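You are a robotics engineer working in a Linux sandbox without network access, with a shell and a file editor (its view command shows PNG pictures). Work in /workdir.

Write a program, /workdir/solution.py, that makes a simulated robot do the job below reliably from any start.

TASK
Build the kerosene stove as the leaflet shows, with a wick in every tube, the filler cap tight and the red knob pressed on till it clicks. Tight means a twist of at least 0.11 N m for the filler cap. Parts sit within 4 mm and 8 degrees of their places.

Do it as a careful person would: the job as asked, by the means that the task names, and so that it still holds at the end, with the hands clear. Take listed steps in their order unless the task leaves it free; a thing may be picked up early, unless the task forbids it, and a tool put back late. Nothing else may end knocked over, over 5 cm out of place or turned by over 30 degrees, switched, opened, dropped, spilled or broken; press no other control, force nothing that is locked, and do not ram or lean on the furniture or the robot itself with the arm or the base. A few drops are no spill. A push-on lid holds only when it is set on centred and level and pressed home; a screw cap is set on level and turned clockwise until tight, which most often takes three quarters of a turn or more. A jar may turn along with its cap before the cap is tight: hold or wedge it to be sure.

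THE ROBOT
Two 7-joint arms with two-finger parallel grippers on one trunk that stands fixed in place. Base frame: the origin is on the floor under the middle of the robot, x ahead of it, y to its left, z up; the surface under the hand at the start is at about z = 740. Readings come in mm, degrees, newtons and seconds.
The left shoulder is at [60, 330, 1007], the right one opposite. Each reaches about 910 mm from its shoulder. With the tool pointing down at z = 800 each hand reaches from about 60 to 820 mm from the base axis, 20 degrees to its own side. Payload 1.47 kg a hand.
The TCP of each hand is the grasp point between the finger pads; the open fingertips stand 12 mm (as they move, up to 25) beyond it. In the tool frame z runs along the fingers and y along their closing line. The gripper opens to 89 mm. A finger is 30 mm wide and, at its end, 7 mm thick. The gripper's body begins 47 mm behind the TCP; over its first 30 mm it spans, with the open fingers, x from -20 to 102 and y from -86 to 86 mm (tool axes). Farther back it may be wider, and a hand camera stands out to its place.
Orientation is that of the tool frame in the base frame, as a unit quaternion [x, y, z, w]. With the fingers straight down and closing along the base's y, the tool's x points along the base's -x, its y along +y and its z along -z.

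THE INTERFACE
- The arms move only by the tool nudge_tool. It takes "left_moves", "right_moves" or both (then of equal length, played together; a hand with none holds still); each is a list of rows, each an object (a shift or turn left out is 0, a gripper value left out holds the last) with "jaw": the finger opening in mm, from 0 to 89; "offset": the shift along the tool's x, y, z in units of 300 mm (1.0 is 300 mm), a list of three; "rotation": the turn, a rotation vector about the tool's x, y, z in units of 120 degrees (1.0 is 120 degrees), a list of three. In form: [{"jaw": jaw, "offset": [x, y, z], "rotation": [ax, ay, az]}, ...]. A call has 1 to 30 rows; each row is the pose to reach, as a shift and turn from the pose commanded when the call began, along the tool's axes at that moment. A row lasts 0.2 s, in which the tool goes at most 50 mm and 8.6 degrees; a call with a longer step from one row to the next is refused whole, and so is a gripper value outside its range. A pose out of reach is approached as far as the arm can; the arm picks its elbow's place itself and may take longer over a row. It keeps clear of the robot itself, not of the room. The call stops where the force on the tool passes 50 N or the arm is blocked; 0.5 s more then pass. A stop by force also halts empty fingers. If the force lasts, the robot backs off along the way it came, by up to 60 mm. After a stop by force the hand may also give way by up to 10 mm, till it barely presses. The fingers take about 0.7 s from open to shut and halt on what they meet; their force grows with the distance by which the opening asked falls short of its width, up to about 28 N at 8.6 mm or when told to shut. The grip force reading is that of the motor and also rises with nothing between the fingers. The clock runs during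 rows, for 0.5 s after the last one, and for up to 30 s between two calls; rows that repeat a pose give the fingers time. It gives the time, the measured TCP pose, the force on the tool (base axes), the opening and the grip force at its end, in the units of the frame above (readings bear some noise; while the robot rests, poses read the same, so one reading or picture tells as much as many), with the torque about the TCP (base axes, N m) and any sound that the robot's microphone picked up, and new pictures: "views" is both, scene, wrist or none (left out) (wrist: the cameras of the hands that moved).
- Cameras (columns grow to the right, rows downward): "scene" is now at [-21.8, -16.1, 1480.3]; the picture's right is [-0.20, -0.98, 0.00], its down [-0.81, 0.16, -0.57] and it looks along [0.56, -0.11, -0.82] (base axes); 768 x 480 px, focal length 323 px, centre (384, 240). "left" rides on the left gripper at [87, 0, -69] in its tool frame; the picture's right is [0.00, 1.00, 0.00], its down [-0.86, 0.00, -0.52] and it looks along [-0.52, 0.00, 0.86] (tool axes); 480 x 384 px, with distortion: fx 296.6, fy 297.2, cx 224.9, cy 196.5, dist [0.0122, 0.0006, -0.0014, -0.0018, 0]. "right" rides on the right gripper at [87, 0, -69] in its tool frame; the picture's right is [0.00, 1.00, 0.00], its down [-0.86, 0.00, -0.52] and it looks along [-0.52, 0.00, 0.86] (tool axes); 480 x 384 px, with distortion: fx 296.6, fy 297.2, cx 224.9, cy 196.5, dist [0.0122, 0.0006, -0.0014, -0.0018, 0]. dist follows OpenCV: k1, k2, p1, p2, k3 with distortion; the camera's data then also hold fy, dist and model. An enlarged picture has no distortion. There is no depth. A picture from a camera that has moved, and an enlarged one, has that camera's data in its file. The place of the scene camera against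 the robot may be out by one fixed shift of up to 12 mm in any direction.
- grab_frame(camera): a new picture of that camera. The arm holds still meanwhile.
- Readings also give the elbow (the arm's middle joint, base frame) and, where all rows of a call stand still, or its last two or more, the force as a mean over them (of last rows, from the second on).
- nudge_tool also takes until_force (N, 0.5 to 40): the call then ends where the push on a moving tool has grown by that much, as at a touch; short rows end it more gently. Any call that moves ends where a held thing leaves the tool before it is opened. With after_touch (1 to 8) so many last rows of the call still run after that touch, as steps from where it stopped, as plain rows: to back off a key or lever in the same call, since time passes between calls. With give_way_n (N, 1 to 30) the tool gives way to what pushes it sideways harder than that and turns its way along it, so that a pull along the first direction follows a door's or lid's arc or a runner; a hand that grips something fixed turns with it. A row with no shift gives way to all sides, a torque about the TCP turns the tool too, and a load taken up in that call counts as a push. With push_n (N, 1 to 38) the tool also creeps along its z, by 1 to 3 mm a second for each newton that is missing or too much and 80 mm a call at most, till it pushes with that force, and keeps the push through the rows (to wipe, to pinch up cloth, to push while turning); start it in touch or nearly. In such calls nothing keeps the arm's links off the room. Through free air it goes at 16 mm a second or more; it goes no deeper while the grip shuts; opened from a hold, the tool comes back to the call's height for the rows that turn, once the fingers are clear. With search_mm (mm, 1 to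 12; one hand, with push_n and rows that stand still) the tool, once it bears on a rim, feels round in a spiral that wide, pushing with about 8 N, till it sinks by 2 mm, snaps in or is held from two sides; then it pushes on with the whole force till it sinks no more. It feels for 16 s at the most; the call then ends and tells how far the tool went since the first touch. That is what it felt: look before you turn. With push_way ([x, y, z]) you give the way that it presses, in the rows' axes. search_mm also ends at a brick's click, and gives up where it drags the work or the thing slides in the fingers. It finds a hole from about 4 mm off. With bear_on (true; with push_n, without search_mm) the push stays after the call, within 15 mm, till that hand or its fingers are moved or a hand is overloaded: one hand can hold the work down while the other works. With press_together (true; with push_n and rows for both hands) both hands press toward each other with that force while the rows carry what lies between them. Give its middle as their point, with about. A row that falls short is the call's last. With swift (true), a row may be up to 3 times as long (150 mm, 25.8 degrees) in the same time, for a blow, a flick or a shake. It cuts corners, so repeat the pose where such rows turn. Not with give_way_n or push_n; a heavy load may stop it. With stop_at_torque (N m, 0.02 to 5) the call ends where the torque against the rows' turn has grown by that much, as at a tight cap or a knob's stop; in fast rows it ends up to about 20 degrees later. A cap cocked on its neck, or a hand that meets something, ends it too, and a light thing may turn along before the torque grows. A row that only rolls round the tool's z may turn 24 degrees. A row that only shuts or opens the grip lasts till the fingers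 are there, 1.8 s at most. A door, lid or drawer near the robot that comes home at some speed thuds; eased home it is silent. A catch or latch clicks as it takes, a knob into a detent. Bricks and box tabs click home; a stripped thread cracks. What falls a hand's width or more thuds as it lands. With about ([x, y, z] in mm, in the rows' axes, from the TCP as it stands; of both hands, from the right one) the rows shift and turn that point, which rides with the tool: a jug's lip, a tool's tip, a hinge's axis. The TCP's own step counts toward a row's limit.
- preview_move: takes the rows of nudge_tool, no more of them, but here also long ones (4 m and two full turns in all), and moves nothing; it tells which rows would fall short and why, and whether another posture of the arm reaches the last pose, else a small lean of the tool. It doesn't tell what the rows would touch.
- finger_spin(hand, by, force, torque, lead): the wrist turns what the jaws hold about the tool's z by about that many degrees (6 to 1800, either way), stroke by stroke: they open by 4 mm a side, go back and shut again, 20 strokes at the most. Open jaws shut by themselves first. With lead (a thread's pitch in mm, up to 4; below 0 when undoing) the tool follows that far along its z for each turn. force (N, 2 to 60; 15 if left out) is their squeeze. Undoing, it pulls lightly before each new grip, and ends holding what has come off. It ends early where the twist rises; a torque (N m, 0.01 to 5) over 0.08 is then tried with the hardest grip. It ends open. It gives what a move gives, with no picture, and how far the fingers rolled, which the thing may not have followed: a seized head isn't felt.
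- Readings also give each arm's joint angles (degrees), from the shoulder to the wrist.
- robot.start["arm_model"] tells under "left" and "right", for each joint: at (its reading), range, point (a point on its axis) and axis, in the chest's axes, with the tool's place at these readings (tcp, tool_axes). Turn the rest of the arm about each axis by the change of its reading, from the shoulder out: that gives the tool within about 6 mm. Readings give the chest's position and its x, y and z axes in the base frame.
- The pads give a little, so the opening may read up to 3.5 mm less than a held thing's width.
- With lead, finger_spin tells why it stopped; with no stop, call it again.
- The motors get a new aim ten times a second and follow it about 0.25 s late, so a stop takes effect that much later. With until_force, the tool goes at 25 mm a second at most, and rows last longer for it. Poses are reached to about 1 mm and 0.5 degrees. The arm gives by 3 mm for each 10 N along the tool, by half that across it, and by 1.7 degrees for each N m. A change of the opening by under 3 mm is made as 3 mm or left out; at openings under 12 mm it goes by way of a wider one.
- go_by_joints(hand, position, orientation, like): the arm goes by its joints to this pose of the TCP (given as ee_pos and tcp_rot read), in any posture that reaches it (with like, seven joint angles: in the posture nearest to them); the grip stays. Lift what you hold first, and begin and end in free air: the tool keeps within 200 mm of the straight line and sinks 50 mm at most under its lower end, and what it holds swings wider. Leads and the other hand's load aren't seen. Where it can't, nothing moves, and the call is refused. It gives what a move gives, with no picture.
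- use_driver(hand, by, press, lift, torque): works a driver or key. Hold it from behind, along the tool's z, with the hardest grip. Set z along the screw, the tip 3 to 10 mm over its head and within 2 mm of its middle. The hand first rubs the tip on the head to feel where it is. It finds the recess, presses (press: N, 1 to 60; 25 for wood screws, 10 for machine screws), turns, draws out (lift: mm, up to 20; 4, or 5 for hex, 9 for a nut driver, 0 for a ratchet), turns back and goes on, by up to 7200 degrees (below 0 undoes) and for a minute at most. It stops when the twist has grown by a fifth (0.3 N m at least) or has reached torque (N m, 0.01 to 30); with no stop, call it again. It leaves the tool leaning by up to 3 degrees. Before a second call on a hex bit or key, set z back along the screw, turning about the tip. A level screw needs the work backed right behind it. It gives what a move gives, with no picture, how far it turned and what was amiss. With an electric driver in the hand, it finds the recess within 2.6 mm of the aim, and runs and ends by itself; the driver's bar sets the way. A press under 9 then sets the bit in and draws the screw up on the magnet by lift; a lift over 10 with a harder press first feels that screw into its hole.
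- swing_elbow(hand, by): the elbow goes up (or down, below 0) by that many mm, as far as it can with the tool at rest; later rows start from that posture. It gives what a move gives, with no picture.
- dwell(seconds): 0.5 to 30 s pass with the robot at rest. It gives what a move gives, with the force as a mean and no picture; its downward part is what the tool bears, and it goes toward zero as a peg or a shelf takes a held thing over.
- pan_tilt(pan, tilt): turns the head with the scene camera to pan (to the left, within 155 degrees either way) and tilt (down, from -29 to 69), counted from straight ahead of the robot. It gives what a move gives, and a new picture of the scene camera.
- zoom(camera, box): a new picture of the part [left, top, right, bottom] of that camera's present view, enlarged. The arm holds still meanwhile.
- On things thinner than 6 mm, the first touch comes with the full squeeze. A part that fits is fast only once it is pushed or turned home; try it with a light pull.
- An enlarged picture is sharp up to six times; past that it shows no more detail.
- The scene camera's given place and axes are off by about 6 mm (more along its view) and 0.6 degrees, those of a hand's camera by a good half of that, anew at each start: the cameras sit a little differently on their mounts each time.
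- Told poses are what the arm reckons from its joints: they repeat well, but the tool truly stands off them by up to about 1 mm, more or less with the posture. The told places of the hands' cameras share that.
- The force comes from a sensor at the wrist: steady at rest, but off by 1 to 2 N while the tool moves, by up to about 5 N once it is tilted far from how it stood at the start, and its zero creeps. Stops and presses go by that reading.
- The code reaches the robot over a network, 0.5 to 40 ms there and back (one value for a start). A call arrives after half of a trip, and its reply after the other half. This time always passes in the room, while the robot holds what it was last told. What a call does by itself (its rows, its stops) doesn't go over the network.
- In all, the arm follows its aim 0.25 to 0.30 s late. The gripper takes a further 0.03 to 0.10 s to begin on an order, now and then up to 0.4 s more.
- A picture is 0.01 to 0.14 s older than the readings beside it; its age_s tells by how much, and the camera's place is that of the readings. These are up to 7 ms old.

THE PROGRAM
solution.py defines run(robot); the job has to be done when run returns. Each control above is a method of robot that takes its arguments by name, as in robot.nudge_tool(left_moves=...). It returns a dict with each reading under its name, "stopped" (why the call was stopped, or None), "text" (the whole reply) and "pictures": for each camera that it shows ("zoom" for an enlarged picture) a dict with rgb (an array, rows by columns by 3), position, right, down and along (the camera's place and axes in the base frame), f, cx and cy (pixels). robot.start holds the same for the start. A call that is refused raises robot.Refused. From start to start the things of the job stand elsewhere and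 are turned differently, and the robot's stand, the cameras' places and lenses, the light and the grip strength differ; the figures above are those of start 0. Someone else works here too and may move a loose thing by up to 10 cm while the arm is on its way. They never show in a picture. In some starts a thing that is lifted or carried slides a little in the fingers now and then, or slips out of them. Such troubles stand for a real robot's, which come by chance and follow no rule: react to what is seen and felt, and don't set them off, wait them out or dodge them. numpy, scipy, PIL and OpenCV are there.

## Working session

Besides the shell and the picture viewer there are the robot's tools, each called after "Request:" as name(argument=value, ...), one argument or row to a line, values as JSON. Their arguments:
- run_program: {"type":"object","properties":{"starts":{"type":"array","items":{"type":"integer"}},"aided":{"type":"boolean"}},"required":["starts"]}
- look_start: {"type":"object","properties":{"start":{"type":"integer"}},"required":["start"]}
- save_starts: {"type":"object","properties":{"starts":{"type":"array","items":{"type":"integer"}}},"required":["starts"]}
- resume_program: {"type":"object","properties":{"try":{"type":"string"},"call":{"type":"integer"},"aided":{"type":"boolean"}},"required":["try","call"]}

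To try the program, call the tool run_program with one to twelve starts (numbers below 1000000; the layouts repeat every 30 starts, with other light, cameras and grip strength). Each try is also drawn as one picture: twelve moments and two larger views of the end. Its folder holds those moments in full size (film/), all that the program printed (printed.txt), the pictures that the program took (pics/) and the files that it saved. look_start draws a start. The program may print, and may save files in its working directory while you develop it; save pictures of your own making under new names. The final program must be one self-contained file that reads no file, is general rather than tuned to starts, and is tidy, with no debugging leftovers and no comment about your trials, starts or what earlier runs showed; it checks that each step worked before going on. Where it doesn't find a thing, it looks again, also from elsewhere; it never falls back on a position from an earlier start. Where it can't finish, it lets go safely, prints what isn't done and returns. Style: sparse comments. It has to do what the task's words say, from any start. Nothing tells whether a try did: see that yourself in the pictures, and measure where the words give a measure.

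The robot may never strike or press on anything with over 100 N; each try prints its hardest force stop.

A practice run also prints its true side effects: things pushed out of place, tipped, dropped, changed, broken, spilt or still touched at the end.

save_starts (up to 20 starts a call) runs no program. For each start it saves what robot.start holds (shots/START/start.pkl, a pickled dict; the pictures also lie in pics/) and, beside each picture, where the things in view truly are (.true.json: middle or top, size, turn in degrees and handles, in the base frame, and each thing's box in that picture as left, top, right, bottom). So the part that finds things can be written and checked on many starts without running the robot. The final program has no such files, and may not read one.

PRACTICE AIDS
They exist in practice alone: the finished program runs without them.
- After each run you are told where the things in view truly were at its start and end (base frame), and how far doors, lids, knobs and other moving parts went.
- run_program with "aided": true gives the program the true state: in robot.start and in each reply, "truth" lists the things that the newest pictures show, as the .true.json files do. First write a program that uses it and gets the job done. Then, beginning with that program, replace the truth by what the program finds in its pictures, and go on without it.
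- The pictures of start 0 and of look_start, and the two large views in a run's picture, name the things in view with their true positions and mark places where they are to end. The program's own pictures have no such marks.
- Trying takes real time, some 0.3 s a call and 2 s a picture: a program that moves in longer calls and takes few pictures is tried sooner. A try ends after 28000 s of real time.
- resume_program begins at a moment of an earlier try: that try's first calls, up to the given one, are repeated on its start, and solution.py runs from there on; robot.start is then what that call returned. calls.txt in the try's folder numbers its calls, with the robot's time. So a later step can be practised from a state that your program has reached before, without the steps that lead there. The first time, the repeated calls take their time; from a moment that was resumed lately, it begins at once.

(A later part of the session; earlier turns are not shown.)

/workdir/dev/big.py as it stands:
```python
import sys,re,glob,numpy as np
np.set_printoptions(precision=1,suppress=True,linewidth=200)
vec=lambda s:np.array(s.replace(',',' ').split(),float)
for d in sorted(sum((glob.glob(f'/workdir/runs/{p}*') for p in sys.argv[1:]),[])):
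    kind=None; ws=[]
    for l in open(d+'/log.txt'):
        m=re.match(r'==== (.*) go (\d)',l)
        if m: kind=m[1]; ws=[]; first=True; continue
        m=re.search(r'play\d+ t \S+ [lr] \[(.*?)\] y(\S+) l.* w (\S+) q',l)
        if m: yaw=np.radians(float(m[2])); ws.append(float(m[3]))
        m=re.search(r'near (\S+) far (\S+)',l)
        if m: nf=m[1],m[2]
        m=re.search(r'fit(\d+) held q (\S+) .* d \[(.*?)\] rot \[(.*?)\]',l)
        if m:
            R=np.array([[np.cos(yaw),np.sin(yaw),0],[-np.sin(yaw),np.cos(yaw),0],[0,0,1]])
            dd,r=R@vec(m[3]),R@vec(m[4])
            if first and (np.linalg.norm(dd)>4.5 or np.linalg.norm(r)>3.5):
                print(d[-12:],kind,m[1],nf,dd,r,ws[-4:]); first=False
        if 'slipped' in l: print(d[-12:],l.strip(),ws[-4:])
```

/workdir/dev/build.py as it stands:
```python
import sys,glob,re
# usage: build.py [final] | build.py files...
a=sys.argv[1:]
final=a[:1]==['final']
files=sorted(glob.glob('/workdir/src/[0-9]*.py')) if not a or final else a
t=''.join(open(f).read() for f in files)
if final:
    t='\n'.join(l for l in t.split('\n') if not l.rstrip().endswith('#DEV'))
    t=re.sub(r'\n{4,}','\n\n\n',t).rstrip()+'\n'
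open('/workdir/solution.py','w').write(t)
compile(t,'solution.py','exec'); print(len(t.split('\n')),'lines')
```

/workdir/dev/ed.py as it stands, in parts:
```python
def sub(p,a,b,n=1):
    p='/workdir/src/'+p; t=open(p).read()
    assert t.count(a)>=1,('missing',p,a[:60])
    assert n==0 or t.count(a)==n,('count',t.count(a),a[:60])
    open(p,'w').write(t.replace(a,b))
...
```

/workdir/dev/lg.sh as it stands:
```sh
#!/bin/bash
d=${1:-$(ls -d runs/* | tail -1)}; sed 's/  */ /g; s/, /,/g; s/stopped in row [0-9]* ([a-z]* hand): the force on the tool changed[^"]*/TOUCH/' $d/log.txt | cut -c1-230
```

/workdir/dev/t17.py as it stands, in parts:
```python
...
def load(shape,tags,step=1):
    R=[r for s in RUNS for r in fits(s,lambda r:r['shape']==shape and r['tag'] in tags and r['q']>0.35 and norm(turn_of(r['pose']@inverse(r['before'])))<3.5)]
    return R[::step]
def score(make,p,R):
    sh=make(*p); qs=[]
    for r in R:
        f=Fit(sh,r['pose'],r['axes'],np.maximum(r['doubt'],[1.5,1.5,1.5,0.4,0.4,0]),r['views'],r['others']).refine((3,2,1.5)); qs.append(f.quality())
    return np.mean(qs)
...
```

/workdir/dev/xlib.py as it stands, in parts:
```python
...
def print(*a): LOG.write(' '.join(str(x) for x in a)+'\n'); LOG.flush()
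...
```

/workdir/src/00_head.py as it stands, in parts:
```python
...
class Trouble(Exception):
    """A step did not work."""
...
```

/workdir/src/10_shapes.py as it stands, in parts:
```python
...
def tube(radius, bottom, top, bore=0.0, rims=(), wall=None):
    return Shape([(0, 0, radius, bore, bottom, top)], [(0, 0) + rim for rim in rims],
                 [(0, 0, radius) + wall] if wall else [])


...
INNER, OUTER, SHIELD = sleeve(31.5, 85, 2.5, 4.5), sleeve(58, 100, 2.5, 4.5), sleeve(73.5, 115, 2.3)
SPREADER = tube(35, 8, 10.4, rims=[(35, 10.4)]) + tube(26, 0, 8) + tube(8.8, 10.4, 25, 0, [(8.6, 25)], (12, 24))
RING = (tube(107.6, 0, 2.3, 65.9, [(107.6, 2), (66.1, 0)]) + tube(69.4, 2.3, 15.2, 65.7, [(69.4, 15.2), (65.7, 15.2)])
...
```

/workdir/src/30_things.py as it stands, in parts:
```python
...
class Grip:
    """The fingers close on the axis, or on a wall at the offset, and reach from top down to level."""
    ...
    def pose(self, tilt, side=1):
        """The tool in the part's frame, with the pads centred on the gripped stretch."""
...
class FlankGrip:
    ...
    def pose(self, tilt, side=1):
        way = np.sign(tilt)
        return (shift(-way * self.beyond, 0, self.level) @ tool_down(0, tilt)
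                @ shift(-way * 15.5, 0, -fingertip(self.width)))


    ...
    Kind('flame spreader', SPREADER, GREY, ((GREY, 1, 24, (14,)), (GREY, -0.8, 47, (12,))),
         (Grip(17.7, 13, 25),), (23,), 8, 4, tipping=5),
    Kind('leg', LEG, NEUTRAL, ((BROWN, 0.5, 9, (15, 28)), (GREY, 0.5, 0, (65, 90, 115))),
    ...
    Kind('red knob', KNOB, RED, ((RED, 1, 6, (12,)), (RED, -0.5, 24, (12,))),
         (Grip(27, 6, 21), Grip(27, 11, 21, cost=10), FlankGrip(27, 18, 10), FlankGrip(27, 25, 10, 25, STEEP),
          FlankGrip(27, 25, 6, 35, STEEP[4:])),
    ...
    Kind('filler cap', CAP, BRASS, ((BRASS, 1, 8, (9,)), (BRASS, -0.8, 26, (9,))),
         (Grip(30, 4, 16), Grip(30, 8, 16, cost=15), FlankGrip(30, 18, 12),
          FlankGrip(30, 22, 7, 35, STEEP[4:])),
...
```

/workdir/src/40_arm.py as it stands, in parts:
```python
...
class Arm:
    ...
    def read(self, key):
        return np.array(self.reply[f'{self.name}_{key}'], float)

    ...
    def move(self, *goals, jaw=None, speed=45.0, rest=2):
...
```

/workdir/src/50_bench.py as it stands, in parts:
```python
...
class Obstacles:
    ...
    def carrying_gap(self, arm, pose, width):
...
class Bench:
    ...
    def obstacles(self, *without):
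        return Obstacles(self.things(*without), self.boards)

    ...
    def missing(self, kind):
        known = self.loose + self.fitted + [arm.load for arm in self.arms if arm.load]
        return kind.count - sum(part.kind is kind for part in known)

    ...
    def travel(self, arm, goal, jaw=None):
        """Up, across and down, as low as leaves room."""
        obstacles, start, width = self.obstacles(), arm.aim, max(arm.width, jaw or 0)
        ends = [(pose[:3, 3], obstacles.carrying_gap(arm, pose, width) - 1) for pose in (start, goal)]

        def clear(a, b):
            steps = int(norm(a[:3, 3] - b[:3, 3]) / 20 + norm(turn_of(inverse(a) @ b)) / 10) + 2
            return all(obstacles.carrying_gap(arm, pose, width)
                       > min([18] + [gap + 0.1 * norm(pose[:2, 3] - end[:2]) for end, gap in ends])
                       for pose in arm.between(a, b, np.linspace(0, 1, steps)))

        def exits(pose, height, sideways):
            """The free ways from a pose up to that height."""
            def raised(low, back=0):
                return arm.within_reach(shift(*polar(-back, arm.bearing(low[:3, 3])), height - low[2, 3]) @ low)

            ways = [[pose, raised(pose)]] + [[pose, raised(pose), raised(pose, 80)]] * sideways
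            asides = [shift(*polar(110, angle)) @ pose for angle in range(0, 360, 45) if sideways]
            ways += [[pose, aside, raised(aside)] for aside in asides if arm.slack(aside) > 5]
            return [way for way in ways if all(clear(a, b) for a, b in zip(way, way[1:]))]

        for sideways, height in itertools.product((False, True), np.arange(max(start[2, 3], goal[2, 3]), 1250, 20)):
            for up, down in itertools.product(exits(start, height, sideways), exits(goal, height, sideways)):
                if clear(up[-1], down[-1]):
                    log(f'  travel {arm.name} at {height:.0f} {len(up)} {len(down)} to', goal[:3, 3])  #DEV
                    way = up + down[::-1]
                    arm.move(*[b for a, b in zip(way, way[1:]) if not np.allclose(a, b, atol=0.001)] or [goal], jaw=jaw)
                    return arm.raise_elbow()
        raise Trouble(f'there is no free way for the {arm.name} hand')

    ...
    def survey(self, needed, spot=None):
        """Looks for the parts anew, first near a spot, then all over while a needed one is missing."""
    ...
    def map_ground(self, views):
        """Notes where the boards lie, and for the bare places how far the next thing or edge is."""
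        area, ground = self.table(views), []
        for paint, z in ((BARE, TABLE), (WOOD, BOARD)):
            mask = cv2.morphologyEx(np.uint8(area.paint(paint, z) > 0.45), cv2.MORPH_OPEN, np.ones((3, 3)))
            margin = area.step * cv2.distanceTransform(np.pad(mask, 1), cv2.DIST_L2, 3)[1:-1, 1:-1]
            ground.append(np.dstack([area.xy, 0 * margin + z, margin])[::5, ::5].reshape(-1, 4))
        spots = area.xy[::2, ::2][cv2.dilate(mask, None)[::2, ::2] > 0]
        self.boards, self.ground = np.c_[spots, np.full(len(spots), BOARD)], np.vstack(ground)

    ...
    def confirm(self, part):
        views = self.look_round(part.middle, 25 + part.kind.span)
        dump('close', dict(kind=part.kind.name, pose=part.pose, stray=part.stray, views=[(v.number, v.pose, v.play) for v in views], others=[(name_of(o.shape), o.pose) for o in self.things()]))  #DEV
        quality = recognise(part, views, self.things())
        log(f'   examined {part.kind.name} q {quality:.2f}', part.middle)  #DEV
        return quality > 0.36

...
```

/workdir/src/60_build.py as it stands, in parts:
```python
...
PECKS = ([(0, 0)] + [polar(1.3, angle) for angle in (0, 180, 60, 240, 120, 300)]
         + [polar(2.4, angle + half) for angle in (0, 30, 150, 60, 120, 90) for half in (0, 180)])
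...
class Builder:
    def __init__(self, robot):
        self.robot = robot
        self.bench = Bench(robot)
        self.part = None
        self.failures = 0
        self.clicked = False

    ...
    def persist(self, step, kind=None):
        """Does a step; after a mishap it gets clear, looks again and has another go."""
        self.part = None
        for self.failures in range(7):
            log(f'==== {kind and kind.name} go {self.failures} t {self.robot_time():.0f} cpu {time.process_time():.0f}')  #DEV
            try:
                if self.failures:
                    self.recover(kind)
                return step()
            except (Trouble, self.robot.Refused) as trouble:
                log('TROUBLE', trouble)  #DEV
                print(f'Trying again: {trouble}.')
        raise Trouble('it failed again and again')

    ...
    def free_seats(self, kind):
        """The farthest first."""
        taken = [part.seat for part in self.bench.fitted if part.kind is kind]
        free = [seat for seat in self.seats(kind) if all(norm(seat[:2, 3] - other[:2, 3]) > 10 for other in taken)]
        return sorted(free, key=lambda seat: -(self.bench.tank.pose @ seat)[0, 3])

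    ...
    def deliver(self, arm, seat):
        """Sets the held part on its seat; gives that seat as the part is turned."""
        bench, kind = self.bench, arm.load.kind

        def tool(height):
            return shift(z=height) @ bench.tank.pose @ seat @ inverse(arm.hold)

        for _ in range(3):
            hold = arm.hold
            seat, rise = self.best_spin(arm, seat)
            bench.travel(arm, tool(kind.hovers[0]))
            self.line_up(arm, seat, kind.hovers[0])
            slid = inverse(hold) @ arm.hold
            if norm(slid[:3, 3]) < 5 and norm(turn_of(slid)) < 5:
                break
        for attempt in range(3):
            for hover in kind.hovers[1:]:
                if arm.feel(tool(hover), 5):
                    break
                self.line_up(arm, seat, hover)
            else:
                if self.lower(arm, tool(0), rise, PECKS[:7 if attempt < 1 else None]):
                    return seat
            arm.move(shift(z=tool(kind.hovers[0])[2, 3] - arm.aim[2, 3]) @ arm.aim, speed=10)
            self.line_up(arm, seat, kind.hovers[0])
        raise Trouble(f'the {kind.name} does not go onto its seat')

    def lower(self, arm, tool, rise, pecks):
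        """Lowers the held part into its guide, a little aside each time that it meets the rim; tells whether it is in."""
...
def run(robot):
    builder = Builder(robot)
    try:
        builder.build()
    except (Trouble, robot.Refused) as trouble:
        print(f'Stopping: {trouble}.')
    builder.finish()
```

```bash
cd /workdir && python3 dev/big.py 021 022 | cut -c1-200; dev/lg.sh runs/022_start129 | grep -v 'elbow\|untwist\|settle\|tank q' | grep -B7 "TROUBLE the filler cap slipped" | cut -c1-230;  dev/lg.sh runs/021_start85 | grep -v 'elbow\|untwist\|settle\|tank q' | grep -B6 "TROUBLE.*slipped" | cut -c1-230; cat runs/022_start129/printed.txt
```

```text
021_start101 wick 82 ('0.59', '0.59') [-1.7  0.4  0.2] [0.1 4.8 0. ] [25.7, 10.0, 10.0, 10.0]
021_start101 inner sleeve 99 ('0.37', '0.45') [  1.    1.3 -19.8] [0.1 1.  0. ] [78.8, 62.4, 61.6, 61.6]
/021_start84 leg 148 ('0.76', '0.83') [-1.4  0.2 13.5] [-0.1  2.3  0. ] [14.0, 14.0, 14.0, 14.0]
/021_start84 leg 176 ('0.67', '0.60') [ 7.7  0.4 -2.2] [ 0.4 -2.7  0. ] [14.0, 14.0, 14.0, 14.0]
/021_start84 leg 194 ('0.82', '0.79') [-6.3  0.3  3.1] [-0.4  2.4  0. ] [14.0, 14.0]
/021_start84 leg 227 ('0.80', '0.80') [-4.9 -0.   1.5] [-0.3  2.1  0. ] [14.0, 14.0, 14.0, 14.0]
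/021_start85 TROUBLE the flame spreader slipped out of the fingers [34.0, 17.7, 17.7, 0.0]
/021_start85 outer sleeve 108 ('0.71', '0.71') [-0.6 -1.4 -4.9] [-0.2 -0.   0. ] [20.0, 3.7, 3.7, 3.7]
/021_start85 heat shield 124 ('0.80', '0.80') [-1.8 -2.  -6.6] [-0.5  0.2  0. ] [20.0, 3.7, 3.7, 3.7]
/021_start85 pot ring 168 ('0.45', '0.45') [ 0.7 -3.1 -4. ] [ 2.1 -0.2  0.5] [5.3, 5.3, 5.3, 5.3]
/021_start86 pot ring 155 ('0.52', '0.52') [-0.6 -2.3 -5.1] [ 3.7 -0.4 -1. ] [20.8, 4.5, 4.5, 4.5]
/021_start87 wick 85 ('0.64', '0.63') [ 4.8  0.1 -2.5] [0.9 1.6 0. ] [26.0, 9.9, 9.9, 9.9]
/021_start87 heat shield 147 ('0.76', '0.76') [-1.   4.2 -4.7] [2.4 0.7 0. ] [20.0, 3.6, 3.6, 4.1]
/021_start99 inner sleeve 102 ('-0.05', '0.39') [0.8 2.5 5.3] [-0.4  1.4  0. ] [6.9, 6.9, 6.4, 6.4]
022_start114 TROUBLE the heat shield slipped out of the fingers [20.0, 20.0, 3.7, 0.0]
022_start117 flame spreader 100 ('0.52', '0.53') [-0.5  0.  -4.5] [0.2 1.6 0. ] [33.9, 17.5, 17.5, 17.5]
022_start117 pot ring 151 ('0.42', '0.38') [ 0.2  1.9 -4.2] [-2.3  0.5  0.6] [20.6, 4.9, 4.9, 4.9]
022_start120 wick 85 ('0.59', '0.64') [1.7 0.3 0.2] [ 0.2 -4.   0. ] [25.5, 9.9, 9.9, 9.9]
022_start121 wick 44 ('0.58', '0.64') [-6.1 -0.5 -8.3] [  0.3 -19.4   0. ] [25.6, 10.1, 10.1, 10.1]
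022_start122 wick 75 ('0.61', '0.66') [-0.3  0.9 -1.7] [ -1.2 -14.5   0. ] [25.5, 9.9, 9.9, 9.9]
022_start122 heat shield 141 ('0.73', '0.73') [-6.1 -0.4  1.4] [-0.1  3.   0. ] [3.5, 3.5, 3.5, 3.5]
022_start122 pot ring 175 ('0.47', '0.48') [-2.3  2.2 -4.7] [-2.1  0.3  1.2] [20.9, 2.9, 2.9, 2.9]
022_start123 leg 127 ('0.68', '0.66') [-4.8  0.4  0.1] [0.5 2.1 0. ] [30.0, 14.0, 13.6, 13.6]
022_start123 leg 139 ('0.25', '0.35') [-36.8  -0.2  18.8] [-0.1 25.7  0. ] [29.5, 14.0, 14.0, 14.4]
022_start123 leg 145 ('0.19', '0.23') [-19.7  -0.9  18.6] [-0.5  2.7  0. ] [14.0, 14.0, 14.0]
022_start129 TROUBLE the filler cap slipped out of the fingers [45.5, 30.8, 30.8, 0.0]
022_start131 wick 23 ('0.56', '0.63') [-1.4  0.2 -0.1] [-0.7  4.9  0. ] [26.4, 9.9, 9.9, 9.9]
022_start131 wick 82 ('0.59', '0.64') [-0.5  0.3  0.5] [-0.6  3.8  0. ] [25.7, 9.9, 9.9, 9.9]
022_start131 pot ring 157 ('0.47', '0.44') [-0.9  1.5 -9.8] [-7.3  0.7  0.2] [20.8, 5.3, 5.6, 5.6]
 play3 t 393.6 r [593.0,68.9,806.3] y160 l22 F [0.3,-0.5,-0.1] Tz 0.02 w 45.5 q [24,44,22,86,-47,50,90] b36 e [0.3 0.5 0. ] 
 play9 t 396.0 r [593.5,68.5,772.0] y160 l22 F [0.1,-0.7,-0.1] Tz 0.04 w 45.5 q [25,48,20,85,-49,47,92] b33 e [ 0.8 0.1 -0.3] 
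 play3 t 397.3 r [593.4,68.5,772.1] y160 l22 F [0.1,-0.5,-0.2] Tz 0.03 w 30.8 q [25,48,20,85,-49,47,92] b33 e [ 0.7 0.1 -0.2] 
 play5 t 398.9 r [593.4,68.5,817.7] y160 l22 F [0.5,-0.6,-0.7] Tz 0.03 w 30.8 q [23,44,24,85,-47,52,90] b37 e [0.7 0.1 0.4] 
spin cost 5.1 rise 0.0 spin 205
 travel right at 898 2 2 to [763.33 -71.1 858.13]
 play16 t 401.3 r [656.1,16.8,898.3] y169 l22 F [0.1,-0.4,-0.2] Tz 0.03 w 0.0 q [14,39,27,81,-41,53,68] b43 e [-107.2 87.9 40.2] ['stopped in row 7 (right hand): the held thing left the tool; the commanded pose is now the measured
TROUBLE the filler cap slipped out of the fingers
 play9 t 720.7 r [461.9,-189.6,786.1] y-150 l0 F [0.2,0.6,1.7] Tz 0.02 w 34.0 q [-16,13,35,137,-14,32,0] b32 
 play3 t 722.0 r [462.7,-189.3,787.5] y-150 l0 F [0.8,1.4,5.2] Tz 0.01 w 17.7 q [-16,13,35,137,-14,32,0] b32 
 play5 t 723.6 r [462.0,-189.7,830.3] y-150 l0 F [0.1,0.5,0.7] Tz 0.0 w 17.7 q [-18,5,38,136,-5,39,-6] b39 
spin cost 0.1 rise 0.0 spin 115
 travel right at 968 back 0 to [482.05 18.69 948.29]
 play18 t 725.3 r [461.8,-189.7,934.4] y-150 l0 F [-0.2,0.2,1.9] Tz 0.0 w 0.0 q [-18,-7,36,129,5,56,-15] b57 ['stopped in row 5 (right hand): the held thing left the tool; the commanded pose is now the measured one']
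TROUBLE the flame spreader slipped out of the fingers
Trying again: the filler cap is not where it was.
Trying again: the filler cap slipped out of the fingers.
Trying again: no filler cap is to be seen.
Trying again: no hand can bring the filler cap to its place.
Trying again: no filler cap is to be seen.
Trying again: no filler cap is to be seen.
Trying again: no filler cap is to be seen.
Stopping: it failed again and again.
Not done: 1 x filler cap, 10 x wick, 1 x inner sleeve, 1 x flame spreader, 1 x outer sleeve, 1 x heat shield, 3 x leg, 1 x pot ring.
```

```bash
cd /workdir && grep -h "examined" runs/02[0-2]*/log.txt | grep -v "cap q 0.[0-3]" | awk '{k=$2" "$3; for(i=1;i<=NF;i++) if($i=="q") q=$(i+1); print k, q}' | sort | awk '{a[$1" "($2=="q"?"":$2)]=a[$1" "($2=="q"?"":$2)]" "$NF} END{for(k in a) print k":"a[k]}'; cat src/20_vision.py
```

```text
red knob: 0.66 0.72 0.73 0.73 0.73 0.73 0.75 0.77
q 0.83: 0.83 0.83
q 0.74: 0.74 0.74
q 0.84: 0.84 0.84 0.84 0.84
q 0.75: 0.75
q 0.66: 0.66 0.66
wick : 0.15 0.58
q 0.86: 0.86
q 0.77: 0.77
q 0.78: 0.78
q 0.71: 0.71
filler cap: 0.79 0.80 0.84 0.84 0.85 0.85 0.85 0.86 0.86
q 0.82: 0.82
q 0.73: 0.73 0.73 0.73 0.73 0.73
heat shield: 0.79

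# ---------------------------------------------------------------- pictures

def told_pose(picture):
    pose = shift(*picture['position'])
    axes = np.column_stack([picture['right'], picture['down'], picture['along']])
    pose[:3, :3] = Rotation.from_matrix(axes).as_matrix()
    return pose


def grain_of(image, sigma):
    """Edge direction as a doubled angle, near length 1 close to a clear edge."""
    gx, gy = (cv2.Sobel(image, cv2.CV_32F, *way, scale=sigma / 8) for way in ((1, 0), (0, 1)))
    xx, yy, xy = (gx * gx).sum(2), (gy * gy).sum(2), (gx * gy).sum(2)
    floor = 0.012 ** 2 + 2 * np.median((xx + yy)[::4, ::4])
    return np.dstack([xx - yy, 2 * xy]) / (xx + yy + floor)[..., None]


class Camera:
    def __init__(self, name, picture, arm=None):
        self.name, self.arm = name, arm
        self.mount = inverse(arm.pose) @ told_pose(picture) if arm else told_pose(picture)
        self.size = np.array(picture['rgb'].shape[1::-1])
        self.f, self.centre = picture['f'], np.array([picture['cx'], picture['cy']])
        self.doubt = np.array([2.5, 2.5, 5, 0.3, 0.3, 0.3] if arm else [9, 9, 14, 0.6, 0.6, 0.6])
        self.error = np.eye(4)
        self.white = None

    def box(self, point, radius):
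        """The part of the picture around a point; None if the point is out of sight."""
        local = carry(inverse(self.arm.pose @ self.mount if self.arm else self.mount), point)
        middle = local[:2] / max(local[2], 1) * self.f + self.centre
        if (middle < 0).any() or (middle > self.size).any():
            return None
        half = self.size / 2 * np.clip(2 * self.f * radius / local[2] / self.size[1], 1 / 6, 1)
        middle = np.clip(middle, half, self.size - half)
        return [int(round(edge)) for edge in np.r_[middle - half, middle + half]]


class View:
    """An undistorted picture, its camera and where the hands and the arms' links stood."""

    def __init__(self, picture, camera, hands, links):
        self.camera, self.hands, self.links = camera, hands, links
        self.rgb = picture['rgb']
        self.size = np.array(self.rgb.shape[1::-1])
        self.f, self.centre = picture['f'], np.array([picture['cx'], picture['cy']]) - 0.5
        self.told = told_pose(picture)
        self.play = 0.002
        self.traits = {}

    @property
    def pose(self):
        return self.told @ self.camera.error

    @property
    def eye(self):
        return self.pose[:3, 3]

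    def project(self, points):
        local = carry(inverse(self.pose), points)
        return local[..., :2] / np.maximum(local[..., 2:], 1) * self.f + self.centre

    def covers(self, pixels, margin=3):
        return ((pixels > margin) & (pixels < self.size - 1 - margin)).all(-1)

    def scale(self, point):
        """Pixels per mm."""
        return self.f / max(carry(inverse(self.pose), point)[2], 30)

    def edges_of(self, things):
        """A tree in which to look up the edge points of these things."""
        rows = [np.zeros((0, 4))]
        for thing in things:
            key = thing.shape, (inverse(self.pose) @ thing.pose).tobytes()
            if key not in self.traits:
                self.traits[key] = Outline(self, thing.shape, thing.pose, thing.pose, (), 2.0, 0).traits
            rows += [self.traits[key]] * bool(thing.shape.tubes)
        return cKDTree(np.vstack(rows))

    def robot_hides(self, points):
        eye = self.eye
        rays, links = (points - eye) / norm(points - eye)[:, None], self.links - eye
        along = np.maximum(rays @ links.T, 0)
        hidden = (norm(links) ** 2 - along ** 2 < LINK_RADIUS ** 2).any(1)
        return hidden | np.any([hand_hides(pose, width, points, eye) for pose, width in self.hands], 0)

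    @functools.lru_cache(maxsize=6)
    def closed(self, holes):
        """The picture without dark dots of up to so many pixels."""
        return cv2.morphologyEx(self.rgb, cv2.MORPH_CLOSE, cv2.getStructuringElement(cv2.MORPH_ELLIPSE, (holes, holes)))

    @functools.lru_cache(maxsize=10)
    def blurred(self, sigma, holes=1):
        return cv2.GaussianBlur(np.sqrt(self.closed(holes).astype(np.float32) / 255), (0, 0), sigma)

    @functools.lru_cache(maxsize=40)
    def grain(self, sigma, holes):
        return grain_of(self.blurred(sigma, holes), sigma)

    def tones(self):
        """Redness, yellowness and lightness, in logarithms."""
        logs = 2 * np.log(self.blurred(1.0) + 0.03)
        return np.dstack([logs[..., 0] - logs[..., 1], logs[..., 1] - logs[..., 2], logs.max(2)]).astype(np.float16)

    def free(self):
        """255 where the robot is not in the way."""
        pixels = np.stack(np.meshgrid(*(np.arange(4, n, 8) for n in self.size)), -1)
        rays = np.dstack([(pixels - self.centre) / self.f, np.ones(pixels.shape[:2])])
        free = ~self.robot_hides(carry(self.pose, 900 * rays.reshape(-1, 3))).reshape(pixels.shape[:2])
        return cv2.resize(cv2.erode(np.uint8(free) * 255, None), self.rgb.shape[1::-1])

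    @functools.lru_cache(maxsize=100)
    def painted(self, paint):
        """How well each free pixel matches a paint, and how free it is."""
        low, high = np.float32(paint).T + np.float32(self.camera.white)
        inside = np.minimum(self.tones - low, high - self.tones) / np.float32([0.1, 0.14, 0.3])
        return np.dstack([np.uint8(np.clip(inside + 0.5, 0, 1).prod(2) * self.free), self.free])


def sample(image, pixels):
    """Values of a map at a (rows, columns, 2) array of pixels; 0 outside it."""
    pixels = np.asarray(pixels, np.float32)
    return np.concatenate([cv2.remap(image, pixels[i:i + 30000], None, cv2.INTER_LINEAR)
                           for i in range(0, len(pixels), 30000)])


def agreement(grain, pixels, tangents):
    """From -1 to 1: how well the picture's edges run along the tangents."""
    tx, ty = tangents[..., 0], tangents[..., 1]
    found = sample(grain, pixels)
    return (found[..., 0] * (ty * ty - tx * tx) - found[..., 1] * 2 * tx * ty) / (tx * tx + ty * ty + 1e-12)


class Outline:
    """A shape's visible edge points in a view and how they follow small motions about given axes."""

    def __init__(self, view, shape, pose, axes, others, spacing, slip):
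        self.view, eye = view, view.eye
        self.scale = view.scale(axes[:3, 3])
        points, tangents = shape.edges(carry(inverse(pose), eye), spacing / self.scale)
        points, tangents = carry(pose, points), tangents @ pose[:3, :3].T
        self.holes = int(shape.holes * view.scale(points[points[:, 2].argmax()])) | 1 if len(points) else 1
        shown = view.covers(view.project(points))
        shown[shown] = ~view.robot_hides(points[shown])
        for other in others:
            shown[shown] = ~other.hides(points[shown], eye)
        self.points, self.count = points[shown], shown.sum()
        self.pixels = view.project(self.points) + slip * self.scale
        self.tangents = view.project(self.points + 0.1 * tangents[shown]) - view.project(self.points)
        self.normals = self.tangents[:, ::-1] * [1, -1] / (norm(self.tangents)[:, None] + 1e-12)
        self.flow = self.flow_about(axes)

    def flow_about(self, axes):
        ways, arm = axes[:3, :3].T, self.points - axes[:3, 3]
        moves = [way + 0 * arm for way in ways] + [np.cross(np.radians(way), arm) for way in ways]
        pixels = self.view.project(self.points)
        return np.stack([self.view.project(self.points + 0.01 * move) - pixels for move in moves], 2) * 100

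    @property
    def traits(self):
        """Place and direction of each point, as coordinates in which to compare outlines."""
        x, y = self.normals.T
        return np.c_[self.pixels, 4 * (x * x - y * y), 8 * x * y]

    def support(self, changes, tolerance):
        return self.agreements(changes, tolerance).sum(1)

    def agreements(self, changes=np.zeros((1, 6)), tolerance=1.5):
        pixels = self.pixels + np.einsum('nij,mj->mni', self.flow, changes, optimize=True)
        sigma = 2 ** (max(0, round(2 * np.log2(max(tolerance, 0.1) / 1.5))) / 2)
        return agreement(self.view.grain(sigma, self.holes), pixels, self.tangents.astype(np.float32))

    def offsets(self, width):
        """Distance along each normal to the likeliest edge, and a weight for it."""
        steps = np.arange(-width - 1, width + 1.1, 0.5)
        line = self.pixels[:, None] + steps[:, None] * self.normals[:, None]
        along = 1.3 * self.normals[:, None, ::-1] * [1, -1]
        profile = sum(sample(self.view.blurred(0.8, self.holes), line + k * along) for k in (-1, 0, 1)) / 3
        slope, steps = norm(profile[:, 2:] - profile[:, :-2]), steps[2:-2]
        before, here, after = slope[:, :-2], slope[:, 1:-1], slope[:, 2:]
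        peaks = here * (here >= before) * (here >= after)
        best = (np.sqrt(peaks) * np.exp(-(steps / width) ** 2)).argmax(1)
        a, b, c, peak = (rows[np.arange(self.count), best] for rows in (before, here, after, peaks))
        offset = steps[best] + 0.5 * np.clip(0.5 * (a - c) / (a - 2 * b + c - 1e-9), -1, 1)
        return offset, (peak > 0.01) * peak / (peak + 0.03)


class Fit:
    """Finds a shape's pose in views. Motions count along and about the axes; doubt is their spread."""

    def __init__(self, shape, pose, axes, doubt, views, others=()):
        self.shape, self.start, self.axes, self.views, self.others = shape, pose, axes, views, others
        self.doubt = np.maximum(np.array(doubt, float), 1e-3)
        self.change = np.zeros(6)
        self.spread = self.doubt
        self.slips = {view: np.zeros(2) for view in views}
        self.seen = 0

    @property
    def pose(self):
        return self.axes @ motion(self.change) @ inverse(self.axes) @ self.start

    def outlines(self, spacing=4.0):
        axes = self.axes @ shift(*self.change[:3])
        outlines = [Outline(view, self.shape, self.pose, axes, self.others, spacing, self.slips[view])
                    for view in self.views]
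        return [outline for outline in outlines if outline.count >= 6]

    def search(self, rounds=6, tries=500):
        """Narrows a cloud of guesses down on the best supported pose."""
        dice = np.random.default_rng(0)
        cover = np.diag(self.doubt ** 2)
        for _ in range(rounds):
            outlines = self.outlines(6.0)
            if not outlines:
                break
            changes = dice.multivariate_normal(np.zeros(6), cover, tries, method='eigh') * (np.arange(tries) > 0)[:, None]
            score = 0
            for outline in outlines:
                across = np.einsum('ni,nij->nj', outline.normals, outline.flow)
                stray = np.sqrt(np.mean((across @ cover * across).sum(1)))
                score = score + outline.support(changes, min(0.6 * stray, 12)) / np.sqrt(outline.count)
            score = score / sum(np.sqrt(outline.count) for outline in outlines)
            score -= 0.004 * (((self.change + changes) / self.doubt) ** 2).sum(1)
            best = changes[np.argsort(-score)[:tries // 25]]
            self.change = self.change + best[:5].mean(0)
            cover = 0.8 * np.cov(best.T) + 0.2 * cover
        return self

    def refine(self, widths=(3, 2, 1.5, 1.5), calibrate=False):
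        """Least squares on the nearest edges, with the cameras' mounting errors if asked."""
        cameras = list({view.camera.name: view.camera for view in self.views}.values()) if calibrate else []
        shared = 6 + 6 * len(cameras)
        for width in widths:
            outlines = self.outlines()
            rows, offsets, weights = [], [], []
            for i, outline in enumerate(outlines):
                row = np.zeros((outline.count, shared + 2 * len(outlines)))
                row[:, :6] = np.einsum('ni,nij->nj', outline.normals, outline.flow)
                if calibrate:
                    k = 6 + 6 * cameras.index(outline.view.camera)
                    row[:, k:k + 6] = -np.einsum('ni,nij->nj', outline.normals, outline.flow_about(outline.view.pose))
                row[:, shared + 2 * i:shared + 2 * i + 2] = outline.normals * outline.scale
                offset, weight = outline.offsets(width)
                rows.append(row), offsets.append(offset), weights.append(weight)
            if not outlines:
                break
            rows, offsets, weights = np.vstack(rows), np.concatenate(offsets), np.concatenate(weights)
            so_far = np.concatenate([self.change] + [np.r_[c.error[:3, 3], turn_of(c.error)] for c in cameras]
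                                    + [self.slips[outline.view] for outline in outlines])
            play = [[o.view.play * (100 + norm(o.view.eye - self.axes[:3, 3]))] * 2 for o in outlines]
            prior = np.concatenate([self.doubt] + [c.doubt for c in cameras] + play) ** -2
            step = np.zeros(len(prior))
            for _ in range(5):
                robust = weights / (1 + ((offsets - rows @ step) / (width / 3)) ** 2)
                normal = rows.T * robust @ rows + np.diag(prior)
                step = np.linalg.solve(normal, rows.T @ (robust * offsets) - prior * so_far)
            self.change = self.change + step[:6]
            self.spread = np.sqrt(np.diag(np.linalg.inv(normal))[:6])
            for outline, slip in zip(outlines, step[shared:].reshape(-1, 2)):
                self.slips[outline.view] += slip
            for i, camera in enumerate(cameras):
                camera.error = camera.error @ motion(step[6 + 6 * i:12 + 6 * i])
        return self

    def quality(self, spacing=4.0):
        """Near 0 for a wrong pose, toward 1 for a right one. Edges that other things account for do not count."""
        self.seen = support = 0
        for outline in self.outlines(spacing):
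            own = outline.view.edges_of(self.others).query(outline.traits, distance_upper_bound=3)[0] > 3
            self.seen, support = self.seen + own.sum(), support + outline.agreements()[0, own].sum()
        return float(support / (self.seen + 10))


def balance(camera, views, middle):
    """Takes the colour of the table's top as the camera's white; paints are counted from it."""
    x, y = np.meshgrid(np.arange(-170, 171, 10.0), np.arange(-550, 551, 10.0))
    points = np.stack([x + middle[0], y + middle[1], 0 * x + TABLE], -1)
    tones = []
    for view in views:
        if view.camera is camera:
            pixels = view.project(points)
            tones.append(sample(np.float32(view.tones), pixels)[view.covers(pixels)])
    tones = np.vstack(tones)
    tones = tones[(np.abs(tones[:, 0] + 0.1) < 0.3) & (np.abs(tones[:, 1] - 0.1) < 0.4)]
    camera.white = np.median(tones[tones[:, 2] > np.percentile(tones[:, 2], 35)], 0)
```

```bash
cd /workdir && cat > /tmp/e.py <<'EOF'
import sys; sys.path.insert(0,'dev')
from ed import sub
B,N,T,S='src/60_build.py','src/50_bench.py','src/30_things.py','src/10_shapes.py'
sub(N,"return quality > 0.36","return quality > 0.45")
sub(N,"cv2.dilate(mask, None)[::2, ::2]","cv2.dilate(mask, None, iterations=2)[::2, ::2]")
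sub(N,"ends = [(pose[:3, 3], obstacles.carrying_gap(arm, pose, width) - 1) for pose in (start, goal)]",
      "ends = [(pose[:3, 3], obstacles.carrying_gap(arm, pose, width)) for pose in (start, goal)]\n        ends = [(end, min(gap - 1, 0.7 * gap)) for end, gap in ends]")
sub(N,"""                    arm.move(*[b for a, b in zip(way, way[1:]) if not np.allclose(a, b, atol=0.001)] or [goal], jaw=jaw)
""","""                    way = [b for a, b in zip(way, way[1:]) if not np.allclose(a, b, atol=0.001)] or [goal]
                    arm.move(*way, jaw=jaw, speed=25 if arm.load else 45)
""")
sub(B,"if self.lower(arm, tool(0), rise, PECKS[:7 if attempt < 1 else None]):",
      "if self.lower(arm, tool(0), rise, PECKS[:(1, 7, 19, 19)[attempt + (kind.radius < 30)]]):")
sub(T,"(Grip(17.7, 13, 25),)","(Grip(17.7, 12, 26),)")
sub(T,"(Grip(27, 6, 21), Grip(27, 11, 21, cost=10)","(Grip(27, 4, 21), Grip(27, 11, 21, cost=10)")
sub(T,"(Grip(30, 4, 16), Grip(30, 8, 16, cost=15)","(Grip(30, 3, 16), Grip(30, 8, 16, cost=15)")
sub(S,"SPREADER = tube(35, 8, 10.4, rims=[(35, 10.4)]) + tube(26, 0, 8) + tube(8.8, 10.4, 25, 0, [(8.6, 25)], (12, 24))",
      "SPREADER = (tube(35, 8, 10.4, rims=[(35.1, 10.4)]) + tube(26, 0, 8) + tube(6.4, 24.5, 27, rims=[(6.4, 27)])\n            + tube(8.8, 10.4, 24.5, 0, [(8.8, 24.5)], (12, 24)))")
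EOF
python3 /tmp/e.py; cat dev/p_capflip.py | head -30; cat dev/t17.py | head -40
```

```text
def run(robot):
    b = Builder(robot); bench = b.bench
    for arm in bench.arms:
        arm.move(arm.within_reach(shift(z=max(0, 1130 - arm.aim[2, 3])) @ arm.aim))
        arm.untwist()
    bench.get_bearings()
    cap = next(p for p in bench.loose if p.kind.name == 'filler cap'); kind = cap.kind
    b.part = cap
    pl = Planner(bench, cap); spot = bench.clearings(cap)[0]
    plan = next(p for p in sorted((p for r in [kind.rest(90, a) for a in range(0, 360, 45)] for p in pl.plans(cap.pose, shift(*spot) @ r, True, 1)), key=lambda p: p.cost) if p.arm.can_follow(cap.pose @ p.take, shift(z=90) @ p.put, p.put))
    arm = plan.arm; bench.ready(arm)
    bench.travel(arm, withdrawn(kind, cap.pose, plan.grip, cap.pose @ plan.take), plan.opening)
    bench.refit(cap, arm); b.pick_up(cap, plan); b.set_down(arm, plan.put)
    cap.pose = cap.pose @ kind.flip
    arm = b.fetch(kind, bench.tank.pose @ b.seats(kind)[0])
    pl = Planner(bench, cap); spot = bench.clearings(cap)[0]
    tools = [shift(*spot) @ turn(z=a) @ inverse(arm.hold) for a in ANGLES]
    tool = min(tools, key=lambda t: pl.putting(arm, arm.grip, shift(*spot), shift(z=14) @ t, True)[0])
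    bench.travel(arm, shift(z=45) @ tool); arm.feel(tool, 3); b.let_go(arm)
    log('#### upside down now')
    bench.survey([kind], spot)
    b.persist(functools.partial(b.mount, kind), kind)
    b.persist(b.tighten, kind)
    b.finish()
exec(open('/workdir/dev/off.py').read())
import multiprocessing as mp
cv2.setNumThreads(1)
RUNS=['114','117','131','120','121','122','123']
def load(shape,tags,step=1):
    R=[r for s in RUNS for r in fits(s,lambda r:r['shape']==shape and r['tag'] in tags and r['q']>0.35 and norm(turn_of(r['pose']@inverse(r['before'])))<3.5)]
    return R[::step]
def score(make,p,R):
    sh=make(*p); qs=[]
    for r in R:
        f=Fit(sh,r['pose'],r['axes'],np.maximum(r['doubt'],[1.5,1.5,1.5,0.4,0.4,0]),r['views'],r['others']).refine((3,2,1.5)); qs.append(f.quality())
    return np.mean(qs)
def tune(make,p,steps,R,names):
    p=np.array(p,float); best=score(make,p,R); print('start',round(best,3),len(R))
    for k in (1,0.5):
        for i in range(len(p)):
            for sg in (1,-1):
                moved=False
                for _ in range(5):
                    q=p.copy(); q[i]+=sg*k*steps[i]; s=score(make,q,R)
                    if s>best+0.0005: best,p,moved=s,q,True
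                    else: break
                if moved: break
        print(round(best,3),dict(zip(names.split(),p.round(2).tolist())),flush=True)
if __name__=='__main__':
  if sys.argv[1]=='wick':
    mk=lambda r,rt,zt,rb,zb: tube(r,0,53,rims=[(rt,zt),(rb,zb)],wall=(2,51))
    for tags,st in ((('held',),4),(('refit','seated'),8)):
        tune(mk,[5,4.9,53,4.9,1],[.15,.2,.5,.2,.5],load('WICK',tags,st),'r rt zt rb zb')
  if sys.argv[1]=='leg':
    mk=lambda r,rt,zt,rb,zb,rp,zp,r2,z2: tube(r,0,zt,rims=[(rt,zt),(rb,zb)],wall=(2,124))+tube(rp,zt,zp,wall=(zt+1,zp))+tube(r2,zp,z2,rims=[(r2,z2)])
    for tags,st in ((('held',),1),(('refit','seated'),2)):
        tune(mk,[7,7,125,6.9,1,3.3,132,1.5,138],[.15,.2,.5,.2,.5,.2,1,.3,1],load('LEG',tags,st),'r rt zt rb zb rp zp r2 z2')Traceback (most recent call last):
  File "/tmp/e.py", line 4, in <module>
    sub(N,"return quality > 0.36","return quality > 0.45")
    ~~~^^^^^^^^^^^^^^^^^^^^^^^^^^^^^^^^^^^^^^^^^^^^^^^^^^^
  File "/workdir/dev/ed.py", line 2, in sub
    p='/workdir/src/'+p; t=open(p).read()
                           ~~~~^^^
FileNotFoundError: [Errno 2] No such file or directory: '/workdir/src/src/50_bench.py'
```

```bash
cd /workdir && sed -i "s#'src/#'#g" /tmp/e.py && python3 /tmp/e.py; for r in runs/022_start1{14,17,20,21,22,23,31}; do dev/lg.sh $r | grep -v 'elbow\|untwist\|settle\|tank q' | awk '/==== flame/{p=1} /spin cost/{p=0} p' | tail -5 | cut -c1-150 | grep -v "^ play5" | sed 's/q \[[^]]*\]//'; done
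cat > dev/t26.py <<'EOF'
exec(open('/workdir/dev/t17.py').read().split("if __name__")[0])
R=load('SPREADER',('held','refit','seated'))
old=tube(35, 8, 10.4, rims=[(35, 10.4)]) + tube(26, 0, 8) + tube(8.8, 10.4, 25, 0, [(8.6, 25)], (12, 24))
print(score(lambda:old,(),R),score(lambda:SPREADER,(),R))
EOF
python3 dev/build.py; python3 dev/t26.py
```

```text
 fit98 refit q 0.59 [('r',137,0.59),('s',89,0.58)] at [ 512.63 -289.89 748.84] d [-1.42 1.5 2.91] rot [0.1 0.2 0. ] lean 0.0 sd [0.42 0.3 0.18 0.09 0.
 play3 t 966.6 r [512.9,-289.6,821.0] y110 l0 F [0.7,-0.3,0.5] Tz 0.0 w 34.0  b39 e [0.3 0.3 0.9] 
 play9 t 969.0 r [512.7,-289.9,787.3] y110 l0 F [0.4,-0.1,0.4] Tz 0.0 w 34.0  b33 e [ 0.1 -0. 1.2] 
 play3 t 970.6 r [512.7,-289.9,787.5] y110 l0 F [0.6,-0.1,0.7] Tz 0.0 w 17.8  b33 e [ 0.1 -0. 1.4] 
 fit97 refit q 0.66 [('r',134,0.73),('s',105,0.58)] at [ 505.13 -156.11 748.78] d [-2.25 -0.44 2.6 ] rot [ 0.1 -0.1 -0. ] lean 0.0 sd [0.34 0.43 0.18 
 play3 t 729.0 r [505.5,-156.1,820.1] y-160 l0 F [0.1,0.2,-0.2] Tz 0.01 w 33.9  b41 e [0.4 0. 0. ] 
 play9 t 731.5 r [505.3,-156.6,786.7] y-160 l0 F [0.0,0.4,-0.1] Tz 0.0 w 33.9  b36 e [ 0.2 -0.5 0.6] 
 play3 t 732.8 r [505.6,-156.1,787.3] y-160 l0 F [-0.9,0.0,2.5] Tz 0.01 w 17.5  b36 e [0.5 0. 1.2] 
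 fit103 refit q 0.65 [('r',139,0.67),('s',91,0.62)] at [ 481.18 -258.62 748.83] d [-1.03 1.6 2.76] rot [ 0.3 -0.1 -0. ] lean 0.0 sd [0.42 0.29 0.18 0.
 play3 t 786.0 r [481.5,-258.5,819.8] y100 l0 F [0.0,0.0,-0.2] Tz -0.04 w 33.4  b38 e [ 0.3 0.1 -0.3] 
 play9 t 788.4 r [481.4,-258.5,786.2] y100 l0 F [-0.2,0.1,-0.2] Tz -0.03 w 33.4  b32 e [0.2 0.1 0.1] 
 play3 t 789.7 r [482.1,-258.7,787.9] y100 l0 F [-0.3,-0.3,4.0] Tz -0.03 w 17.5  b32 e [ 0.9 -0.1 1.8] 
 play3 t 782.4 r [463.7,-139.2,819.4] y-150 l0 F [0.8,0.6,-0.8] Tz -0.01 w 33.6  b38 e [ 0.9 -0.3 -0.7] 
 play9 t 784.9 r [463.4,-139.4,786.7] y-150 l0 F [0.7,0.6,-0.2] Tz -0.01 w 33.6  b33 e [ 0.6 -0.5 0.6] ["TOUCH"]
 play2 t 785.9 r [463.6,-139.4,786.7] y-150 l0 F [0.7,0.6,-0.3] Tz -0.01 w 33.6  b33 e [ 0.2 0. -0.5] 
 play3 t 787.2 r [464.2,-139.1,788.0] y-150 l0 F [1.3,1.0,2.1] Tz -0.01 w 17.7  b33 e [0.8 0.3 0.8] 
 fit115 refit q 0.53 [('r',144,0.49),('s',59,0.64)] at [ 526.65 -144.72 748.9 ] d [0.56 0.03 0.58] rot [ 3.8 4.9 -0. ] lean 0.0 sd [0.34 0.36 0.18 0.0
 play3 t 741.6 r [526.3,-144.0,820.5] y-40 l0 F [0.3,0.0,0.0] Tz 0.0 w 33.9  b42 e [-0.4 0.7 0.3] 
 play9 t 744.0 r [526.4,-144.9,787.2] y-40 l0 F [0.6,0.0,0.2] Tz 0.0 w 33.9  b38 e [-0.3 -0.2 1. ] 
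 play3 t 745.5 r [526.4,-144.9,787.3] y-40 l0 F [0.7,-0.2,0.5] Tz 0.01 w 17.7  b37 e [-0.3 -0.2 1.1] 
 fit97 refit q 0.71 [('r',138,0.75),('s',96,0.65)] at [ 449.04 -226.95 748.79] d [ 0.79 -0.48 0.11] rot [-0.1 -0.5 -0. ] lean 0.0 sd [0.42 0.33 0.18 0
 play3 t 749.0 r [449.4,-226.1,820.2] y110 l0 F [0.3,0.6,0.2] Tz 0.0 w 33.6  b36 e [0.3 0.9 0.1] 
 play9 t 751.4 r [449.0,-226.1,785.6] y110 l0 F [-0.3,0.4,-0.2] Tz 0.01 w 33.6  b30 e [-0.1 0.9 -0.5] 
 play3 t 752.8 r [449.6,-226.0,786.9] y110 l0 F [0.3,0.4,2.9] Tz 0.01 w 17.6  b30 e [0.5 1. 0.8] 
 fit103 refit q 0.45 [('r',124,0.43),('s',78,0.47)] at [ 611.57 -133.16 747.91] d [-2.17 -0.09 1.56] rot [-3.7 3.4 -0.1] lean 4.1 sd [0.52 0.53 0.57 0
 play3 t 795.3 r [610.8,-134.2,823.6] y-120 l18 F [-0.1,0.0,0.0] Tz -0.02 w 33.7  b27 e [0.1 0. 0.1] 
 play9 t 797.7 r [610.6,-136.4,789.9] y-120 l18 F [0.2,-0.1,0.3] Tz 0.01 w 33.7  b23 e [ 1. -0.1 0.3] 
 play3 t 799.3 r [610.6,-136.4,790.0] y-120 l18 F [0.2,0.0,0.5] Tz 0.02 w 17.5  b23 e [ 1. -0.1 0.4] 
2128 lines
0.641066210118671 0.6111327899003396
```

```bash
cd /workdir && cat > /tmp/e.py <<'EOF'
import sys; sys.path.insert(0,'dev')
from ed import sub
B,N,T,S='60_build.py','50_bench.py','30_things.py','10_shapes.py'
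sub(T,"(Grip(17.7, 12, 26),)","(Grip(17.7, 14, 26),)")
sub(S,"SPREADER = (tube(35, 8, 10.4, rims=[(35.1, 10.4)]) + tube(26, 0, 8) + tube(6.4, 24.5, 27, rims=[(6.4, 27)])\n            + tube(8.8, 10.4, 24.5, 0, [(8.8, 24.5)], (12, 24)))",
 "SPREADER = tube(35, 8, 10.4, rims=[(35, 10.4)]) + tube(26, 0, 8) + tube(8.8, 10.4, 25, 0, [(8.6, 25)], (12, 24))")
sub(B,"""        else:
            bench.survey([kind], spot)
""","""        else:
            bench.survey([kind], spot)
            self.searches += bench.missing(kind) == len(self.free_seats(kind))
            if self.searches > 1:
                raise Hopeless(f'the {kind.name} is nowhere to be seen')
""")
sub(B,"""        self.part = None
        for self.failures in range(7):""","""        self.part, self.searches = None, 0
        for self.failures in range(7):""")
sub(B,"        self.failures = 0\n","        self.failures = self.searches = 0\n")
sub(B,"        raise Trouble('it failed again and again')","        raise Hopeless('it failed again and again')")
sub(B,"""    except (Trouble, robot.Refused) as trouble:
        print(f'Stopping""","""    except (Hopeless, Trouble, robot.Refused) as trouble:
        print(f'Stopping""")
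EOF
python3 /tmp/e.py; cat src/00_head.py | head -40; cat src/05_dev.py; cat dev/build.py
```

```text
"""Assembles the kerosene stove in the leaflet's order. Units: mm, degrees, N, N m."""
import contextlib
import functools
import itertools
from dataclasses import dataclass, replace

import cv2
import numpy as np
from scipy.spatial import ConvexHull, cKDTree
from scipy.spatial.transform import Rotation
import pickle, time  #DEV
LOG = open('log.txt', 'w') if 'OFFLINE' not in globals() else None  #DEV
np.set_printoptions(precision=2, suppress=True, linewidth=200)  #DEV
def log(*a): print(*a, file=LOG, flush=True)  #DEV

TABLE = 740.0
BOARD = TABLE + 9.0
UP = np.array([0.0, 0.0, 1.0])


class Trouble(Exception):
    """A step did not work."""


# ---------------------------------------------------------------- poses (4 x 4)

def shift(x=0.0, y=0.0, z=0.0):
    pose = np.eye(4)
    pose[:3, 3] = x, y, z
    return pose


def turn(x=0.0, y=0.0, z=0.0):
    pose = np.eye(4)
    pose[:3, :3] = cv2.Rodrigues(np.radians([x, y, z], dtype=float))[0]
    return pose


def motion(change):
    return shift(*change[:3]) @ turn(*change[3:])
import os  #DEV
VIEWS = [0]  #DEV
def note_view(view, picture):  #DEV
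    VIEWS[0] += 1; view.number = VIEWS[0]  #DEV
    dump('view', (view.number, view.camera.name, view.hands, view.links))  #DEV
def dump(tag, data):  #DEV
    if LOG:  #DEV
        with open('dump.pkl', 'ab') as f: pickle.dump((tag, data), f)  #DEV
def note_bench(bench, views, tag='bench'):  #DEV
    dump(tag, dict(views=[v.number for v in views], cameras={n: (c.error, c.white) for n, c in bench.cameras.items()}, tank=bench.tank.pose, boards=bench.boards,  #DEV
                   **{g: [(t.kind.name, t.pose, t.seat) if isinstance(t, Part) else ('leaflet' if t.shape is LEAFLET_BULK else 'holder', t.pose, None) for t in getattr(bench, g)] for g in ('loose', 'fitted', 'fixtures')}))  #DEV
def name_of(shape): return next((n for n, s in globals().items() if s is shape and n.isupper()), None)  #DEV
FITS = [0]  #DEV
def note_fit(tag, fit, before):  #DEV
    FITS[0] += 1; q = fit.quality(); ims = []  #DEV
    d = fit.pose @ inverse(before)  #DEV
    each = [(o.view.camera.name[0], int(o.count), round(float(o.support(np.zeros((1, 6)), 1.5)[0] / (o.count + 5)), 2)) for o in fit.outlines()]  #DEV
    log(f'  fit{FITS[0]} {tag} q {q:.2f}', each, 'at', fit.pose[:3, 3], 'd', fit.pose[:3, 3] - before[:3, 3], 'rot', turn_of(d).round(1), 'lean %.1f' % lean(fit.pose), 'sd', fit.spread[:5])  #DEV
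    if tag != 'tank': dump('fit', dict(n=FITS[0], tag=tag, shape=name_of(fit.shape), start=fit.start, before=before, pose=fit.pose, axes=fit.axes, doubt=fit.doubt, q=q, views=[(v.number, v.pose, v.play) for v in fit.views], others=[(name_of(o.shape), o.pose) for o in fit.others]))  #DEV
    if tag == 'tank' and q > 0.55: return  #DEV
    for o in fit.outlines(5.0):  #DEV
        im = ((o.view.rgb / 255) ** 0.75 * 255).astype(np.uint8)[..., ::-1].copy()  #DEV
        for p in o.pixels: cv2.circle(im, tuple(np.round(p).astype(int).tolist()), 1, (255, 0, 255), -1)  #DEV
        ims.append(cv2.resize(im, None, fx=384 / im.shape[0], fy=384 / im.shape[0], interpolation=cv2.INTER_AREA))  #DEV
    if ims: cv2.imwrite(f'fit{FITS[0]:03d}_{tag}.jpg', np.hstack(ims), [cv2.IMWRITE_JPEG_QUALITY, 80])  #DEV
import sys,glob,re
# usage: build.py [final] | build.py files...
a=sys.argv[1:]
final=a[:1]==['final']
files=sorted(glob.glob('/workdir/src/[0-9]*.py')) if not a or final else a
t=''.join(open(f).read() for f in files)
if final:
    t='\n'.join(l for l in t.split('\n') if not l.rstrip().endswith('#DEV'))
    t=re.sub(r'\n{4,}','\n\n\n',t).rstrip()+'\n'
open('/workdir/solution.py','w').write(t)
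compile(t,'solution.py','exec'); print(len(t.split('\n')),'lines')
```

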